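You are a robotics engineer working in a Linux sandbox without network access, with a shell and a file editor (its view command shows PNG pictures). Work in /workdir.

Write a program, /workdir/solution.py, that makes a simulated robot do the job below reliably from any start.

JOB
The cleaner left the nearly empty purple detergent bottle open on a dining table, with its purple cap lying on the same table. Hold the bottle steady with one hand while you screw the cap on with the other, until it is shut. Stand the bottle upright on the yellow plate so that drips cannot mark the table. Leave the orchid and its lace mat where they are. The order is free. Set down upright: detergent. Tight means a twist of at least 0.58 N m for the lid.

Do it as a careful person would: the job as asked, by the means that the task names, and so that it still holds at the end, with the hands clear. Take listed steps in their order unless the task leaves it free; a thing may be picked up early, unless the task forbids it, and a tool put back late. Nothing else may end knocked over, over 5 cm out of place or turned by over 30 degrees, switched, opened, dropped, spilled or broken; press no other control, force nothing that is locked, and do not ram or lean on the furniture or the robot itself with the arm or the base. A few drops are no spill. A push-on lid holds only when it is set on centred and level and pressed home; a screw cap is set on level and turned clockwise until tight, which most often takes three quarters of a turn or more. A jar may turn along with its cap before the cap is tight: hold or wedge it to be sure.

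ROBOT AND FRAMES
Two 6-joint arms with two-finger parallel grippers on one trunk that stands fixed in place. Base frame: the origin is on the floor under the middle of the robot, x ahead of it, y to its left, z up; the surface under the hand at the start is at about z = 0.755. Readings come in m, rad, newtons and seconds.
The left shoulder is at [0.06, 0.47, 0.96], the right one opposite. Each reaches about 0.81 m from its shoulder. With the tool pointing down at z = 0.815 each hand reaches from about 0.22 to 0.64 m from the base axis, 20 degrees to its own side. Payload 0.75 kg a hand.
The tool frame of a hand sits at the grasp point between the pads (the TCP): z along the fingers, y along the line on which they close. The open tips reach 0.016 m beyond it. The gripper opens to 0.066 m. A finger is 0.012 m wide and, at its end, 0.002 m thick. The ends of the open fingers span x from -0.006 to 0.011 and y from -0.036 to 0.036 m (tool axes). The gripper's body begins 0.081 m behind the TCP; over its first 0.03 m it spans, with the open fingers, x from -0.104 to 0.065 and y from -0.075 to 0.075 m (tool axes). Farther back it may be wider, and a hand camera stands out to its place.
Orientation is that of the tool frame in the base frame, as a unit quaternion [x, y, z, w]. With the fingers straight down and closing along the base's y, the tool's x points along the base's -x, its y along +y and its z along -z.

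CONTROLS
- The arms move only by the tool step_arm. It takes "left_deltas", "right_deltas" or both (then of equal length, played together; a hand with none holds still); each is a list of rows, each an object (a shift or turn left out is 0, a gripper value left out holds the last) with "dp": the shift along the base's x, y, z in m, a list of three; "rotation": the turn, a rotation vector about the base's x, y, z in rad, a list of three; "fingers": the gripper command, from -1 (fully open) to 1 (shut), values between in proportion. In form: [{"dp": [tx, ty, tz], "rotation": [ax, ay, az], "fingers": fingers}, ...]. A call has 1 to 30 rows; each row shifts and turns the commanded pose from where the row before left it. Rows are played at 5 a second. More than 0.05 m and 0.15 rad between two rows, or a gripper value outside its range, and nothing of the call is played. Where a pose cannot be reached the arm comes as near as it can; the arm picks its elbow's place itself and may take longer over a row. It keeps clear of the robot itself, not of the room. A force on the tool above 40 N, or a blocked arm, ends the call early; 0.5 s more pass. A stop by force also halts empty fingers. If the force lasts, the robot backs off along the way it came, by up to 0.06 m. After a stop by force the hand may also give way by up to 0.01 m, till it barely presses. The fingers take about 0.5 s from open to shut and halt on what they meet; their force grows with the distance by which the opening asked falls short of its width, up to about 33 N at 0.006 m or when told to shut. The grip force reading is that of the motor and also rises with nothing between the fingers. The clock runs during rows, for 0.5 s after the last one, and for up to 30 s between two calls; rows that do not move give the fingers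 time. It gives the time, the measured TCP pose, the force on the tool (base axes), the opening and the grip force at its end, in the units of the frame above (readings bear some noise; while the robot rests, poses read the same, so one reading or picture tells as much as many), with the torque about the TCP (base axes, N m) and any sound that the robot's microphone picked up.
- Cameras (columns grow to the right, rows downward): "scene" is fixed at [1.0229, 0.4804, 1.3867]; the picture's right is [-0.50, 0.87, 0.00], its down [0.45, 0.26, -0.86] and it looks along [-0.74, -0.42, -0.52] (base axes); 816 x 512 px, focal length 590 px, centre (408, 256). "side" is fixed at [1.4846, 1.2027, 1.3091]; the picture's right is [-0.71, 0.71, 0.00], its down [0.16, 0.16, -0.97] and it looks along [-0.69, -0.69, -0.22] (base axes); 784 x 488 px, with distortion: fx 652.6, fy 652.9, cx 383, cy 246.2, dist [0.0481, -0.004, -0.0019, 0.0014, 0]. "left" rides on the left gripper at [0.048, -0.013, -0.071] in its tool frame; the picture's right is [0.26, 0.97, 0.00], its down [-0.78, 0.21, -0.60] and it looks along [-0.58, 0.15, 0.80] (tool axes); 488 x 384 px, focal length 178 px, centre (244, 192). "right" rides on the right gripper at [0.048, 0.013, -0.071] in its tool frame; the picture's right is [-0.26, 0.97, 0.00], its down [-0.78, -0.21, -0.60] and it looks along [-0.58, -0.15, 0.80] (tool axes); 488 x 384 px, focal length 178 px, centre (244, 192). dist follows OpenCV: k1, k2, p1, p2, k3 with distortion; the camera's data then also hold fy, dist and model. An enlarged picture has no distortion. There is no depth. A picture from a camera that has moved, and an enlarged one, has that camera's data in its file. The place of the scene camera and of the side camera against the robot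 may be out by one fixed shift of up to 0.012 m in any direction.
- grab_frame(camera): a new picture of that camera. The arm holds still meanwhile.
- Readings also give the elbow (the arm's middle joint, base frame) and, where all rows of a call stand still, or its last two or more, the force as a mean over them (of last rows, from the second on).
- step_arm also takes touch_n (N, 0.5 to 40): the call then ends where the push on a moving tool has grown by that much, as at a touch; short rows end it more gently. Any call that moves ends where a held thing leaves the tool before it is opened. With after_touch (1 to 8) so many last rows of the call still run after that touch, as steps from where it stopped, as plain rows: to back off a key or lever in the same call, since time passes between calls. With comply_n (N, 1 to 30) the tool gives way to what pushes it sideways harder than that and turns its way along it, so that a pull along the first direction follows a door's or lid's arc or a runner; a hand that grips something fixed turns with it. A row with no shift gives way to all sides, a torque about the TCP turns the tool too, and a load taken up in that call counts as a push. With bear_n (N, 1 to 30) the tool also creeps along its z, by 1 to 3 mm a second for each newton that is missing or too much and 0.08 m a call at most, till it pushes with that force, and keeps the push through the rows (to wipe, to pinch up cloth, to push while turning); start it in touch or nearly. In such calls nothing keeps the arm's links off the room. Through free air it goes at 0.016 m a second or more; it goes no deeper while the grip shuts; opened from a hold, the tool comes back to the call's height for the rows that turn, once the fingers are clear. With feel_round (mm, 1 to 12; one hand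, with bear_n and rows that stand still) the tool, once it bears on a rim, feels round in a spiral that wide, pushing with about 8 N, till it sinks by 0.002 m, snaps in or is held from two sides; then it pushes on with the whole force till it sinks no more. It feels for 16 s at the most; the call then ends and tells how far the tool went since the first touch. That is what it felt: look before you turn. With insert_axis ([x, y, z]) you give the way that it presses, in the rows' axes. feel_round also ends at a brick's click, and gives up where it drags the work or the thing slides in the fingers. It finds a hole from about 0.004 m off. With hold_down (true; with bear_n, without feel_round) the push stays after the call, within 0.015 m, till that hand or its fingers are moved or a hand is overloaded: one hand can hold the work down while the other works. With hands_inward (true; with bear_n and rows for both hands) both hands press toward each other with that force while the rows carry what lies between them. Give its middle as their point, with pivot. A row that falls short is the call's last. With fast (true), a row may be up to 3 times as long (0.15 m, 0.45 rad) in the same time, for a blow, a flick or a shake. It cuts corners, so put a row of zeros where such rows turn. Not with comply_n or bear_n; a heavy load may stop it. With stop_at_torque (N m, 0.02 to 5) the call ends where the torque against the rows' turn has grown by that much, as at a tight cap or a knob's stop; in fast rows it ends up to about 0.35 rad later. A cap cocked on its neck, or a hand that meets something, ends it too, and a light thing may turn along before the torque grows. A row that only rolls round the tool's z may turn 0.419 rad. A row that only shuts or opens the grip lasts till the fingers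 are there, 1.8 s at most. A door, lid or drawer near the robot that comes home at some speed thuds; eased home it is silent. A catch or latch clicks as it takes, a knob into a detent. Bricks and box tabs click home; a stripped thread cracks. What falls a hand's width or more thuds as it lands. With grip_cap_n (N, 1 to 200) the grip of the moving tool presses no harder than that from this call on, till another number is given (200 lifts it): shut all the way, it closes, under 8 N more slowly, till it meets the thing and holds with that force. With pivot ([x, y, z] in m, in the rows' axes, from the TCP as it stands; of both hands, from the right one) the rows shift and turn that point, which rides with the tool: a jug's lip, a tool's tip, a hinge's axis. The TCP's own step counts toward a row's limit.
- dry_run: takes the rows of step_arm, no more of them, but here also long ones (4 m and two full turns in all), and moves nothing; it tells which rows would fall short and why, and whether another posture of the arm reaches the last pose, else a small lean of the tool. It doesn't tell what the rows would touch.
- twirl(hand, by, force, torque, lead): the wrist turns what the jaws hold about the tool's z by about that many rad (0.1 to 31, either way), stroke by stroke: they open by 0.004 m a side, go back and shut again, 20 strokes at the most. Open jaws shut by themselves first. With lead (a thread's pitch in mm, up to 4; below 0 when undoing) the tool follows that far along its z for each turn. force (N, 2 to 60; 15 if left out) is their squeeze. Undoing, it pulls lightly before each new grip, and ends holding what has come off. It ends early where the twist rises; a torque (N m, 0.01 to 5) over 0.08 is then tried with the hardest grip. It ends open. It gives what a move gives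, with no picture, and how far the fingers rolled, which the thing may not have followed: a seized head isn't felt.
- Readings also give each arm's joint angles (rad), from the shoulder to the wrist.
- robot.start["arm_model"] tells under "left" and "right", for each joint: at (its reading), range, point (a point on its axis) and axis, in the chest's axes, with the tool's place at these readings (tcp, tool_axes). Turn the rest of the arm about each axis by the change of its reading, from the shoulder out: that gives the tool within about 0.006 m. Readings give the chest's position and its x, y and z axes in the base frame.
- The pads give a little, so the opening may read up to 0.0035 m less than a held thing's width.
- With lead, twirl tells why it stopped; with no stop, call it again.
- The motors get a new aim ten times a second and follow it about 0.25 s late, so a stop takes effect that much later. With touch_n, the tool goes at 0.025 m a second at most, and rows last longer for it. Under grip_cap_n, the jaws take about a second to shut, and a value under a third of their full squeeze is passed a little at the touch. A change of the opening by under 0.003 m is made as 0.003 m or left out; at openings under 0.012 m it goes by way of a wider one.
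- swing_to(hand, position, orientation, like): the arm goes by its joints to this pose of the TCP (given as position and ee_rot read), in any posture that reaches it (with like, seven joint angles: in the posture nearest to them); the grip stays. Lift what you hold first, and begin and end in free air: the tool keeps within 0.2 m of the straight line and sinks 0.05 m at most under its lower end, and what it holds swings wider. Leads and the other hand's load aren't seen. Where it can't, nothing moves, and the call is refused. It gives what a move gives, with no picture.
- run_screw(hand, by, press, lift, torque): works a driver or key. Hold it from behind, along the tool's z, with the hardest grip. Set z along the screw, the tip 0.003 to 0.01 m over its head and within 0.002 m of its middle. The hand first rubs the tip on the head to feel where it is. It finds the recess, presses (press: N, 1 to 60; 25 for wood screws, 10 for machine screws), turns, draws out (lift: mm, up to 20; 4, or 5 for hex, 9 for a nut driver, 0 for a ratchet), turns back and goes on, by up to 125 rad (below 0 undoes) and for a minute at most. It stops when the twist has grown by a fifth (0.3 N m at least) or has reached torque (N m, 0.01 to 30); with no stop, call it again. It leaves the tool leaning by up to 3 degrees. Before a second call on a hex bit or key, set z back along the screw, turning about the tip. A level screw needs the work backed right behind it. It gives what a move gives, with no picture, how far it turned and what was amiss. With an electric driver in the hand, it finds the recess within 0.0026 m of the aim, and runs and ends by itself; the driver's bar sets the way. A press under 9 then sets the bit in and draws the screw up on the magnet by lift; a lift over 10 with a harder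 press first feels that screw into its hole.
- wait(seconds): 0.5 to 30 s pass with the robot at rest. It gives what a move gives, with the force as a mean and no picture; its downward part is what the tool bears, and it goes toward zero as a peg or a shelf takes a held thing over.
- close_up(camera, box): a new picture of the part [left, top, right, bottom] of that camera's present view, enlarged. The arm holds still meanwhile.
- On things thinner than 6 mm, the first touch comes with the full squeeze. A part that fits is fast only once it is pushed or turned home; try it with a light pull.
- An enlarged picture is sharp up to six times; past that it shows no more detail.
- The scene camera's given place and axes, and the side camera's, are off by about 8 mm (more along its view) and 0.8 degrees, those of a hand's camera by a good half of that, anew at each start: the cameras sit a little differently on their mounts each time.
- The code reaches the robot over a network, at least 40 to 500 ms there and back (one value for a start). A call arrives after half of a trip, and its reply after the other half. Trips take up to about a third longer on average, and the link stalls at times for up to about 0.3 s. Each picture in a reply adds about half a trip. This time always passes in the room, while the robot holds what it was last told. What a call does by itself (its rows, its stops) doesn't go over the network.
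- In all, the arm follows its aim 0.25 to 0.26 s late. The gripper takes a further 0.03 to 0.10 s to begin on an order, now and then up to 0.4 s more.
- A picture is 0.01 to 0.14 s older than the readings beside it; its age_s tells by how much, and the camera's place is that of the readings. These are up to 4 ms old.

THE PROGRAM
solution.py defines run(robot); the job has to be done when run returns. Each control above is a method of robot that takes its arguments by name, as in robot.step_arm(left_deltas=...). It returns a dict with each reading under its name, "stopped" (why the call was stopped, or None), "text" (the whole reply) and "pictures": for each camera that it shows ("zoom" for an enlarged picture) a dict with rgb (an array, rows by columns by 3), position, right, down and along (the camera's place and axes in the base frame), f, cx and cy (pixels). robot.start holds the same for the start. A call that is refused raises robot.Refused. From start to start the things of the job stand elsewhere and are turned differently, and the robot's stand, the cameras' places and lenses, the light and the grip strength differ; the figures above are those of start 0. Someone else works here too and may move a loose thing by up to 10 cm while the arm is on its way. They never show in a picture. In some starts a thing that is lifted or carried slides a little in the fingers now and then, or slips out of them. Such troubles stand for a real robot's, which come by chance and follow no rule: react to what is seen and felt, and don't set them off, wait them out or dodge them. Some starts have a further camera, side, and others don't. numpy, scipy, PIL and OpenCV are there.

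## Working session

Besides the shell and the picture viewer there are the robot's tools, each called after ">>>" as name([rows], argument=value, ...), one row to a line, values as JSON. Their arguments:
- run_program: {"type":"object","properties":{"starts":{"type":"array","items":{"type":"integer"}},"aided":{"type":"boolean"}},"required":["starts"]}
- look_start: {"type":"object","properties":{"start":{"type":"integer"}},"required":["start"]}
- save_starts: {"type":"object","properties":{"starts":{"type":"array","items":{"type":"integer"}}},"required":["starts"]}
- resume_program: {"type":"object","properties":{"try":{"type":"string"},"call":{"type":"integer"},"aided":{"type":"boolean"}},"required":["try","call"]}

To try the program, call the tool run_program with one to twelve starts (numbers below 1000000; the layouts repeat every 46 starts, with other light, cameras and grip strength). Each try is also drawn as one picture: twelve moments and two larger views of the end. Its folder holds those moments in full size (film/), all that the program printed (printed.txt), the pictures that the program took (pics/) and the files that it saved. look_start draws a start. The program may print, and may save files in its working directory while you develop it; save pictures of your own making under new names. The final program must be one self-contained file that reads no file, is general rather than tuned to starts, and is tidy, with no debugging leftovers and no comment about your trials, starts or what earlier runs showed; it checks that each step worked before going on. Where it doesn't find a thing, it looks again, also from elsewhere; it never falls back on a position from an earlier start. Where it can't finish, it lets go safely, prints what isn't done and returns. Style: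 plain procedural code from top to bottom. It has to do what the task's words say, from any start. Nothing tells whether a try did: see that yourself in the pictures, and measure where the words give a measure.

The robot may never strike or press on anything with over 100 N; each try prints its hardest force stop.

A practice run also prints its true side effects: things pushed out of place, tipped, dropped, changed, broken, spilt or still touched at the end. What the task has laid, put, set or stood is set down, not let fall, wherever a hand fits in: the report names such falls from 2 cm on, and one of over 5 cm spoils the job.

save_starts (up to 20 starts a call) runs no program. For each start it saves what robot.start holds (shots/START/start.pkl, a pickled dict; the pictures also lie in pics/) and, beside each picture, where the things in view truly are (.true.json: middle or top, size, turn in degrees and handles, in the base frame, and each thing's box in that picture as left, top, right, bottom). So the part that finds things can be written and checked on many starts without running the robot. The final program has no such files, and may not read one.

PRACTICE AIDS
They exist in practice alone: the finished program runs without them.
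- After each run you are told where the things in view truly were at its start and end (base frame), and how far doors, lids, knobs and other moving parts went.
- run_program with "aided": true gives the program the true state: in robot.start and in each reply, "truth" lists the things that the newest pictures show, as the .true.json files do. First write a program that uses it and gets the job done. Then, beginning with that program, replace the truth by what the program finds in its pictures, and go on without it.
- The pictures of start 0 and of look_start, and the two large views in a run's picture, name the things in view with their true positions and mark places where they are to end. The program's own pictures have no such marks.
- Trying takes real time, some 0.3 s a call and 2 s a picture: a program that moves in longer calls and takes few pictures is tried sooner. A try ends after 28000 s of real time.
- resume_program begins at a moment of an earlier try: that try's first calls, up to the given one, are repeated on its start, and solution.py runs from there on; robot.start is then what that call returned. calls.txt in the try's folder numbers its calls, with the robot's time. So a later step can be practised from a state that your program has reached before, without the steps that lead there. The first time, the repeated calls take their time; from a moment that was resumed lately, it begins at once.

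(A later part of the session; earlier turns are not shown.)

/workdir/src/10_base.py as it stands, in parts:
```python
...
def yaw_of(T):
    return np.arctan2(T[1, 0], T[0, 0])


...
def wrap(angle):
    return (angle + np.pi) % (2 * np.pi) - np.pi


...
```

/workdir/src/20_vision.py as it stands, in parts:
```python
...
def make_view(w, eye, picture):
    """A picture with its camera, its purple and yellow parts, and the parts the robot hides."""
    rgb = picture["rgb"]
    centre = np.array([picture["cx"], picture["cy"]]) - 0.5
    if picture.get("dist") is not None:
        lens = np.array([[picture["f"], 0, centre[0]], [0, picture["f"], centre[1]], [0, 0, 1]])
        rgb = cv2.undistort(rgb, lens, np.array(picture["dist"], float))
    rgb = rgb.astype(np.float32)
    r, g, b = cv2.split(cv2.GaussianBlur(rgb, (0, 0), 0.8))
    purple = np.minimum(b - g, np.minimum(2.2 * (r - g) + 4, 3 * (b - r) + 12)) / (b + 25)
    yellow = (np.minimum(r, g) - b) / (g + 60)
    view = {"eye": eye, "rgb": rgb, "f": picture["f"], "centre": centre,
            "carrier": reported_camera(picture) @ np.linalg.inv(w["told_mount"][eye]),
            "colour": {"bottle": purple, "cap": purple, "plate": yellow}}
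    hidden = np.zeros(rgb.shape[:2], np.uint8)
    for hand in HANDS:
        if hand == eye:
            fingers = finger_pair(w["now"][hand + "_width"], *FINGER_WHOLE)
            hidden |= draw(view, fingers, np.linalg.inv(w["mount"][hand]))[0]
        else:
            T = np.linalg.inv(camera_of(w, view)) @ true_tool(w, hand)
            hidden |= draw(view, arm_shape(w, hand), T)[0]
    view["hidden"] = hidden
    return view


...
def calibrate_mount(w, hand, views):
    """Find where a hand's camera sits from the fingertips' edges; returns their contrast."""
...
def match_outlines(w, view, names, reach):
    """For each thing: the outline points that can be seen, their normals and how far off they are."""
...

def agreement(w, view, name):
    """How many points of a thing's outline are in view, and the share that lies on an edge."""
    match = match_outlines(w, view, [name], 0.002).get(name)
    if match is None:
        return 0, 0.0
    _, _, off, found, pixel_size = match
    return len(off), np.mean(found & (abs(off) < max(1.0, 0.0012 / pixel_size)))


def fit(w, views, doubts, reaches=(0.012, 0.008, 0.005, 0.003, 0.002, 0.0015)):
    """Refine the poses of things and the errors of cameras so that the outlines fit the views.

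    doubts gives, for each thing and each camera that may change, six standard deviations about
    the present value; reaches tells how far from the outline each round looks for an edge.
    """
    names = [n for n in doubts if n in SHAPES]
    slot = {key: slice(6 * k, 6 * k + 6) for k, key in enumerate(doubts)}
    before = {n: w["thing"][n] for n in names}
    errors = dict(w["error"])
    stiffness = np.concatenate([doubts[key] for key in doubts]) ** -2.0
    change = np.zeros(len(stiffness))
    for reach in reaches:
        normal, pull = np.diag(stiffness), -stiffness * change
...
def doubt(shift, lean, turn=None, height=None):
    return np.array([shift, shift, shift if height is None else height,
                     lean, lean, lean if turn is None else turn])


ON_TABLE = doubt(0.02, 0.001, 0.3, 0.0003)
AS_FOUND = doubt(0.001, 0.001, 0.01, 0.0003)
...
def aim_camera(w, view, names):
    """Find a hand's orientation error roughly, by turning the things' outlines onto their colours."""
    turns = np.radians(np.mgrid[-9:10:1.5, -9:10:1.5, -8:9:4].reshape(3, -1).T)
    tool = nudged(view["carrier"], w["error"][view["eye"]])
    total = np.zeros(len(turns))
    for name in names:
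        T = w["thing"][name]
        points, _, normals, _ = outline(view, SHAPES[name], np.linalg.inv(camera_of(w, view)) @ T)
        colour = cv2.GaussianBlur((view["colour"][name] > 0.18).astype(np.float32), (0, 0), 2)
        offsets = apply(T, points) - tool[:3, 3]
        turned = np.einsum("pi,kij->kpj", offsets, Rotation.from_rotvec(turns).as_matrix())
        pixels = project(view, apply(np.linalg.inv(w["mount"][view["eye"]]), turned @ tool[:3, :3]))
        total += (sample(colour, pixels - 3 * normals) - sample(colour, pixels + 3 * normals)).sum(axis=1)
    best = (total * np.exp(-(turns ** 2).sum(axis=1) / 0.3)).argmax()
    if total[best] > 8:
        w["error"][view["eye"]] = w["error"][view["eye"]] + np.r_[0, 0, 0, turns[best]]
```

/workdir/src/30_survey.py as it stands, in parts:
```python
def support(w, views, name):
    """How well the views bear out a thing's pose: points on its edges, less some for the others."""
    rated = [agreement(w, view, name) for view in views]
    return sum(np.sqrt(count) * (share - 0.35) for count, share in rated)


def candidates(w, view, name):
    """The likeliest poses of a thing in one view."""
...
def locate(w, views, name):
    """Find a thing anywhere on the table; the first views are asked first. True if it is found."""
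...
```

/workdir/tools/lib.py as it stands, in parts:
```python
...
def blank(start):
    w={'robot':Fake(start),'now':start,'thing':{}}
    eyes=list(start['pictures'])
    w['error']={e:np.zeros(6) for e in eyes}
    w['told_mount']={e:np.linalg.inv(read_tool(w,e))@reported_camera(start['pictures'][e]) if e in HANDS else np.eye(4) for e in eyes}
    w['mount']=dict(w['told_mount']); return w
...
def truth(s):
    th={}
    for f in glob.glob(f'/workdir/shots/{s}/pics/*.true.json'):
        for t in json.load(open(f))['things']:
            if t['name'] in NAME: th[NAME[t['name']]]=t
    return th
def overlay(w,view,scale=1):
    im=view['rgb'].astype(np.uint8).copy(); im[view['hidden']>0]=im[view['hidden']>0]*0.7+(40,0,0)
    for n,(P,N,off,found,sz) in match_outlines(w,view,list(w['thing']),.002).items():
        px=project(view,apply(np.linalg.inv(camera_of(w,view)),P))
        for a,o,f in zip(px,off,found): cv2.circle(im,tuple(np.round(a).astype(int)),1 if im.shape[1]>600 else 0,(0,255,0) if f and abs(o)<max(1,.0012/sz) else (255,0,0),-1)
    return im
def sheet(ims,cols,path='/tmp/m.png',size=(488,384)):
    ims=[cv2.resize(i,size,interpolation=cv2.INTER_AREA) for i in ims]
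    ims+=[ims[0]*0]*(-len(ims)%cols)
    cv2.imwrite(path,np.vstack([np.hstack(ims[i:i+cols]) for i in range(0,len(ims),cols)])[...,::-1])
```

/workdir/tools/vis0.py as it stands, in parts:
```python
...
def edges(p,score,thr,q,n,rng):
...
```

```bash
cd /workdir; cat > /tmp/b.py <<'E'
exec(open('tools/lib.py').read())
ims=[]
for s in (0,1,11,15,19,13):
    st=pickle.load(open(f'shots/{s}/start.pkl','rb')); w=blank(st)
    V=make_view(w,'scene',st['pictures']['scene'])
    for n in SHAPES:
        for T in candidates(w,V,n)[:2]:
            w['thing'][n]=T
            fit(w,[V],{n:ON_TABLE},(0.015, 0.01, 0.006, 0.004, 0.002))
            print(s,n,T[:2,3]*1000,agreement(w,V,n))
    ims+=[overlay(w,V), np.dstack([np.clip(V['colour']['plate']*400,0,255),(V['colour']['plate']>.18)*128.,np.clip(V['colour']['bottle']*400,0,255)]).astype(np.uint8)]
sheet(ims,4,size=(490,308))
E
python3 /tmp/b.py
```

```text
0 bottle [473.  -48.4] (179, np.float64(0.7206703910614525))
0 bottle [473.  -48.4] (178, np.float64(0.550561797752809))
0 cap [527.8  89.6] (89, np.float64(0.9438202247191011))
1 bottle [432.4  66. ] (162, np.float64(0.7222222222222222))
1 bottle [432.4  66. ] (153, np.float64(0.3790849673202614))
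1 cap [520.5 170.7] (65, np.float64(0.8923076923076924))
11 bottle [438.5 -58.4] (160, np.float64(0.4125))
11 bottle [438.5 -58.4] (166, np.float64(0.18674698795180722))
11 cap [576.7 140.8] (63, np.float64(0.8095238095238095))
11 plate [539.7 324.1] (229, np.float64(0.32751091703056767))
15 bottle [460.1 -78.6] (301, np.float64(0.47840531561461797))
15 bottle [460.1 -78.6] (259, np.float64(0.4555984555984556))
15 cap [558.6 124.7] (96, np.float64(0.8854166666666666))
15 plate [522.9 292.7] (260, np.float64(0.3192307692307692))
19 bottle [491.1 -72.8] (197, np.float64(0.7461928934010152))
19 bottle [491.1 -72.8] (203, np.float64(0.6305418719211823))
19 cap [539.2 131.2] (76, np.float64(0.8947368421052632))
13 bottle [456.1 -27.2] (146, np.float64(0.636986301369863))
13 bottle [456.1 -27.2] (154, np.float64(0.577922077922078))
13 cap [586.4 165.2] (68, np.float64(0.9558823529411765))
13 plate [546.7 334.1] (240, np.float64(0.8416666666666667))
```

View /tmp/m.png

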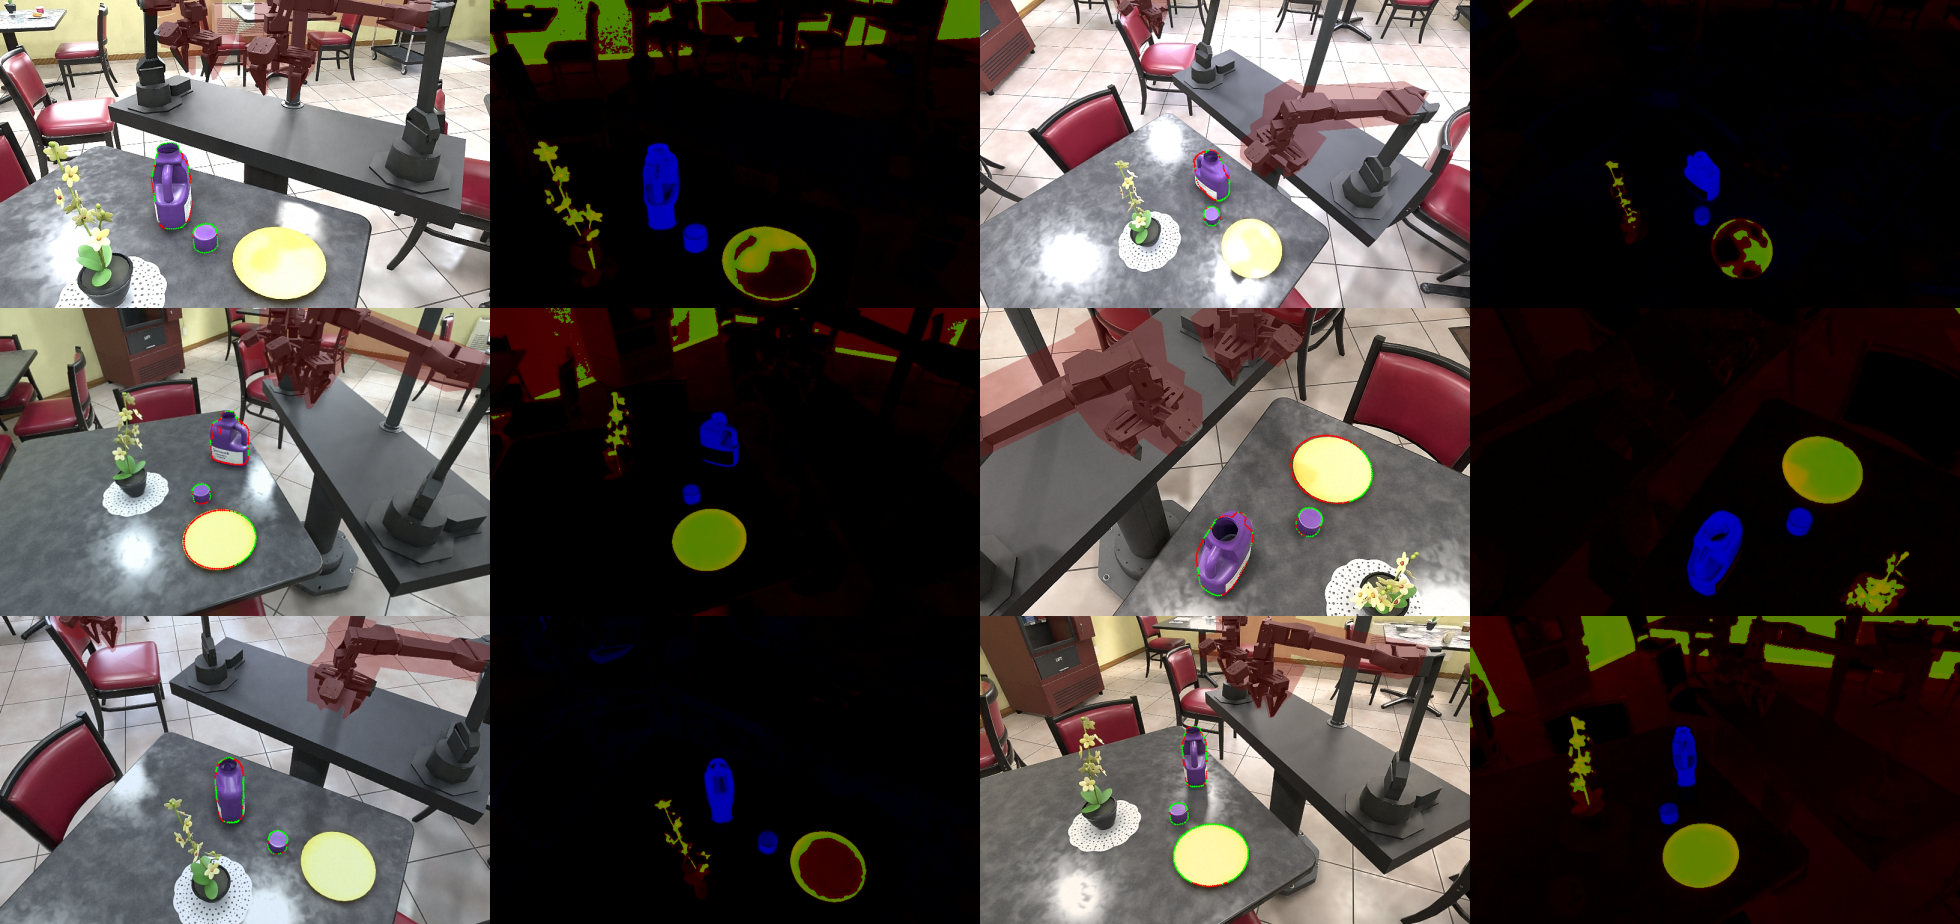

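```bash
cd /workdir; python3 - <<'E'
import re
p='src/20_vision.py'; s=open(p).read()
s=s.replace("yellow = (np.minimum(r, g) - b) / (g + 60)","yellow = (np.minimum(r, g) - b) / (g + 60 - 5 * np.maximum(g - 215, 0))    # glare pales it")
s=s.replace('''def agreement(w, view, name):
    """How many points of a thing's outline are in view, and the share that lies on an edge."""
    match = match_outlines(w, view, [name], 0.002).get(name)
    if match is None:
        return 0, 0.0
    _, _, off, found, pixel_size = match
    return len(off), np.mean(found & (abs(off) < max(1.0, 0.0012 / pixel_size)))


def fit(w, views, doubts, reaches=(0.012, 0.008, 0.005, 0.003, 0.002, 0.0015)):
    """Refine the poses of things and the errors of cameras so that the outlines fit the views.

    doubts gives, for each thing and each camera that may change, six standard deviations about
    the present value; reaches tells how far from the outline each round looks for an edge.
    """
    names = [n for n in doubts if n in SHAPES]
    slot = {key: slice(6 * k, 6 * k + 6) for k, key in enumerate(doubts)}
    before = {n: w["thing"][n] for n in names}
    errors = dict(w["error"])
    stiffness = np.concatenate([doubts[key] for key in doubts]) ** -2.0
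    change = np.zeros(len(stiffness))
''','''def agreement(w, view, name, tolerance=0.0015):
    """How many points of a thing's outline are in view, and the share that lies on an edge."""
    match = match_outlines(w, view, [name], tolerance + 0.001).get(name)
    if match is None:
        return 0, 0.0
    _, _, off, found, pixel_size = match
    return len(off), np.mean(found & (abs(off) < max(1.0, tolerance / pixel_size)))


def fit(w, views, doubts, reaches=(0.012, 0.008, 0.005, 0.003, 0.002, 0.0015), afresh=False):
    """Refine the poses of things and the errors of cameras so that the outlines fit the views.

    doubts gives, for each thing and each camera that may change, six standard deviations about
    the present value (afresh: about no error); reaches tells how far from the outlines each round
    looks for edges.
    """
    names = [n for n in doubts if n in SHAPES]
    slot = {key: slice(6 * k, 6 * k + 6) for k, key in enumerate(doubts)}
    before = {n: w["thing"][n] for n in names}
    errors = {eye: error * (not afresh) for eye, error in w["error"].items()}
    stiffness = np.concatenate([doubts[key] for key in doubts]) ** -2.0
    change = np.concatenate([np.zeros(6) if key in SHAPES else w["error"][key] - errors[key]
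                             for key in doubts])
''')
s=s.replace("turns = np.radians(np.mgrid[-9:10:1.5, -9:10:1.5, -8:9:4].reshape(3, -1).T)","turns = np.radians(np.mgrid[-12:13:1.5, -12:13:1.5, -8:9:2].reshape(3, -1).T)")
open(p,'w').write(s)
p='src/30_survey.py'; s=open(p).read()
s=s.replace('''(0.015, 0.01, 0.006, 0.004, 0.002))
            count, share = agreement(w, view, name)''','''(0.015, 0.01, 0.008, 0.006))
            count, share = agreement(w, view, name, 0.004)''').replace("rated = [agreement(w, view, name) for","rated = [agreement(w, view, name, 0.003) for")
open(p,'w').write(s)
E
cat > /tmp/a.py <<'E'
exec(open('tools/lib.py').read())
ims=[]
CAM={'scene':doubt(.006,.008),'left':doubt(.003,.05),'right':doubt(.003,.05)}
for s in range(20):
    st=pickle.load(open(f'shots/{s}/start.pkl','rb')); w=blank(st); o=[]; t=time.time(); tr=truth(s)
    for h in HANDS: o.append('%.2f'%calibrate_mount(w,h,[make_view(w,h,st['pictures'][h])]))
    V={e:make_view(w,e,p) for e,p in st['pictures'].items() if e!='side'}
    for n in SHAPES:
        ok=locate(w,[V['scene']],n)
        if not ok: o+=[n,ok]
    names=list(w['thing']); TH={n:ON_TABLE for n in names}
    fit(w,[V['scene']],{'scene':CAM['scene'],**TH},(.008,.005,.003,.002),True)
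    for h in HANDS:
        aim_camera(w,V[h],names); fit(w,[V[h]],{h:doubt(.015,.04),**{n:AS_FOUND for n in names}},(.02,.015,.01,.008,.005))
    fit(w,list(V.values()),{**CAM,**TH},(.01,.008,.006,.005,.004,.003,.002),True)
    print(s,*o,*[(w['thing'][n][:2,3]-tr[n]['centre'][:2])*1000 for n in names if n in tr],'yaw %.0f'%np.degrees(wrap(yaw_of(w['thing']['bottle'])-np.radians(tr['bottle']['yaw']))),[[round(agreement(w,V[e],n)[1],2).__float__() for n in names] for e in('scene','left','right')],*[np.r_[w['error'][h][:3]*1000,np.degrees(w['error'][h][3:])] for h in HANDS],'%.0fs'%(time.time()-t))
    ims+=[overlay(w,V[e]) for e in ('scene','left','right')]
pickle.dump(ims,open('/tmp/ims.pkl','wb'))
E
python3 /tmp/a.py
```

```text
0 0.92 0.93 [2.  6.1] [1.8 4. ] [2.9 4.3] yaw 1 [[0.64, 0.97, 0.93], [0.63, 0.93, 1.0], [0.9, 0.0, 1.0]] [ 2.3  4.   0.6 -1.1  1.   0.2] [ 0.2 -4.   2.8 -2.8  2.5 -3.1] 2s
1 0.92 0.88 [-2.4 -0.3] [-1.9 -1.8] [-1. -1.] yaw -0 [[0.73, 0.95, 0.87], [0.84, 0.88, 0.99], [0.57, 0.0, 0.0]] [-0.   0.1 -0.7  0.2 -1.7 -2.9] [ 0.2  0.1  0.1  0.9 -0.7 -1.8] 1s
2 0.91 0.94 [-0.9  1. ] [-0.2  0.8] [ 2.  -0.5] yaw 0 [[0.72, 0.97, 1.0], [0.0, 0.96, 1.0], [0.82, 0.91, 1.0]] [-1.7 -0.8  0.1 -3.3  1.3  1.6] [ 0.2  2.7  0.1 -1.  -0.5  2.9] 2s
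3 0.92 0.80 [ 2.  -4.2] [ 0.4 -3.3] [-0.4 -4.2] yaw 1 [[0.57, 0.78, 1.0], [0.66, 0.89, 1.0], [0.64, 0.0, 0.0]] [ 1.2 -0.8 -1.7  1.8 -1.3 -0.4] [ 0.1 -0.2 -0.1 -1.9  0.4 -2.2] 2s
4 0.91 0.94 [-3.4 -5.2] [-3. -5.] [-1.4 -5.3] yaw -0 [[0.84, 0.85, 1.0], [0.34, 0.58, 1.0], [0.61, 0.0, 1.0]] [ 1.6 -2.9 -1.3  1.9 -4.1 -2.6] [-0.6  1.8  1.3  1.1 -1.4 -1.7] 1s
5 0.89 0.95 [ 3.9 -2.5] [ 0.5 -2.3] [-1.7 -2.4] yaw 1 [[0.79, 0.97, 1.0], [0.07, 0.91, 1.0], [0.65, 0.0, 1.0]] [ 0.3  0.7 -0.3 -0.4  2.6  3.3] [ 0.2 -2.2  1.3 -2.  -3.8 -2.1] 2s
6 0.76 0.96 [ 3.7 -0.2] [2.7 0.9] [ 3.8 -0.2] yaw -0 [[0.71, 0.85, 0.98], [0.85, 0.0, 1.0], [0.18, 0.0, 0.63]] [ 1.2 -1.6 -3.5 -2.8  1.4  5. ] [-1.2 -0.1  0.1  2.   5.3 -4.5] 2s
7 0.89 0.96 [-1.4 -5.1] [-3.6 -5.4] [-5.2 -6.7] yaw 0 [[0.76, 0.97, 1.0], [0.77, 0.88, 0.98], [0.89, 0.0, 0.0]] [ 0.4 -0.2 -0.3  1.7 -1.6  0.7] [-1.2  0.8  2.7  1.8 -1.4  1.9] 2s
8 0.93 0.87 [3.2 1. ] [4.4 0.1] [4.6 0. ] yaw 0 [[0.66, 0.97, 1.0], [0.71, 0.84, 1.0], [0.79, 0.0, 0.0]] [ 1.9  0.8  0.5 -1.8  1.7 -1.7] [ 0.  -0.2 -0.2 -2.2  1.  -1. ] 1s
9 0.96 0.94 [ 6.9 -1.5] [ 7.2 -2.1] [ 6.7 -1. ] yaw -0 [[0.75, 0.94, 1.0], [0.53, 0.84, 1.0], [0.93, 0.0, 1.0]] [ 1.8 -1.7  0.5 -4.6 -0.1 -0.6] [ 0.9  3.4  1.8  3.6  0.9 -0.4] 2s
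10 0.88 0.95 [-5.1 -1.5] [-4.  -3.1] [-2.5 -3.7] yaw -1 [[0.75, 0.98, 0.95], [0.46, 0.0, 1.0], [0.78, 0.0, 1.0]] [-2.5 -2.1  2.8 -4.1  3.6 -0.3] [ 0.8  0.8 -0.6 -1.7 -1.5  0.1] 2s
11 0.80 0.96 [-5.9 -0.7] [-3.9 -1.1] yaw -2 [[0.48, 0.97, 1.0], [0.8, 0.89, 1.0], [0.76, 0.0, 0.0]] [-0.3  0.4  1.4  0.4 -1.4  1.3] [-0.4  0.7  2.1 -1.1  1.4  1. ] 2s
12 0.87 0.97 [-5.4  0.8] [-7. -1.] [-7.  -0.1] yaw -1 [[0.64, 0.96, 1.0], [0.9, 0.95, 1.0], [0.81, 0.0, 1.0]] [ 1.3  1.1 -2.6  4.4 -1.4  1. ] [-1.8 -0.6  2.7  0.6  2.   4.9] 1s
13 0.93 0.92 [0.2 4.5] [-1.3  3.5] [-1.7  4.1] yaw -179 [[0.61, 0.96, 0.9], [0.16, 0.67, 0.99], [0.46, 0.0, 0.0]] [ 0.4  1.6 -1.2 -0.5  1.1  2.3] [-0.3 -1.8  1.5  4.6  5.9 -2.8] 1s
14 0.93 0.92 [-1.6 -4.1] [-0.8 -5.7] [-0.3 -4.7] yaw -0 [[0.65, 0.92, 1.0], [0.71, 0.94, 0.99], [0.75, 0.0, 0.18]] [-2.1 -2.4  0.7 -2.9  1.2  0.3] [ 2.5 -1.1 -0.3 -1.9 -3.1 -3.7] 1s
15 0.81 0.94 [-2.3  4.9] [-4.1  5. ] [-4.3  3.5] yaw 1 [[0.85, 0.96, 1.0], [0.55, 0.94, 1.0], [0.52, 0.0, 1.0]] [-1.2 -0.5  0.7 -1.  -1.   2.7] [ 1.3  2.9 -0.6 -0.8 -0.2 -0.6] 1s
16 0.94 0.92 [-2.6  2.6] [-0.9  1.4] [1.8 0.4] yaw -0 [[0.86, 0.95, 1.0], [0.69, 0.8, 0.98], [0.54, 0.0, 1.0]] [ 1.3  1.2 -0.4  1.4 -1.  -5. ] [ 0.4 -2.6 -0.1 -2.3  1.  -2.6] 2s
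17 0.93 0.97 [ 0.  -2.8] [-0.2 -2.3] [ 0.7 -3.1] yaw 0 [[0.88, 0.95, 0.87], [0.7, 0.0, 1.0], [0.81, 0.0, 0.98]] [ 2.2  0.7 -0.3  1.9  0.1 -2.1] [ 0.2 -1.9  2.1 -0.3 -0.7 -1.7] 2s
18 0.92 0.94 [-1.5 -2.8] [-1.7 -2.2] [-0.5 -2.5] yaw -0 [[0.89, 0.97, 1.0], [0.23, 0.94, 1.0], [0.77, 0.0, 1.0]] [-1.7 -0.4  0.4 -1.9  1.5 -2.5] [-0.2  0.8  1.5 -0.1 -1.5  3. ] 2s
19 0.94 0.89 [-0.8 -4.6] [-1.8 -4.2] [-1.8 -4.8] yaw -2 [[0.75, 0.92, 1.0], [0.0, 0.53, 0.99], [0.0, 0.0, 0.0]] [ 0.1  1.1 -0.4  0.2  3.8 -0.1] [0. 0. 0. 0. 0. 0.] 1s
```

```bash
cd /workdir; cat > /tmp/c.py <<'E'
exec(open('tools/lib.py').read())
ims=pickle.load(open('/tmp/ims.pkl','rb'))
sheet(sum([ims[3*s:3*s+3] for s in (4,5,6,19)],[]),3,size=(610,480))
E
python3 /tmp/c.py
```

```text
(no output)
```

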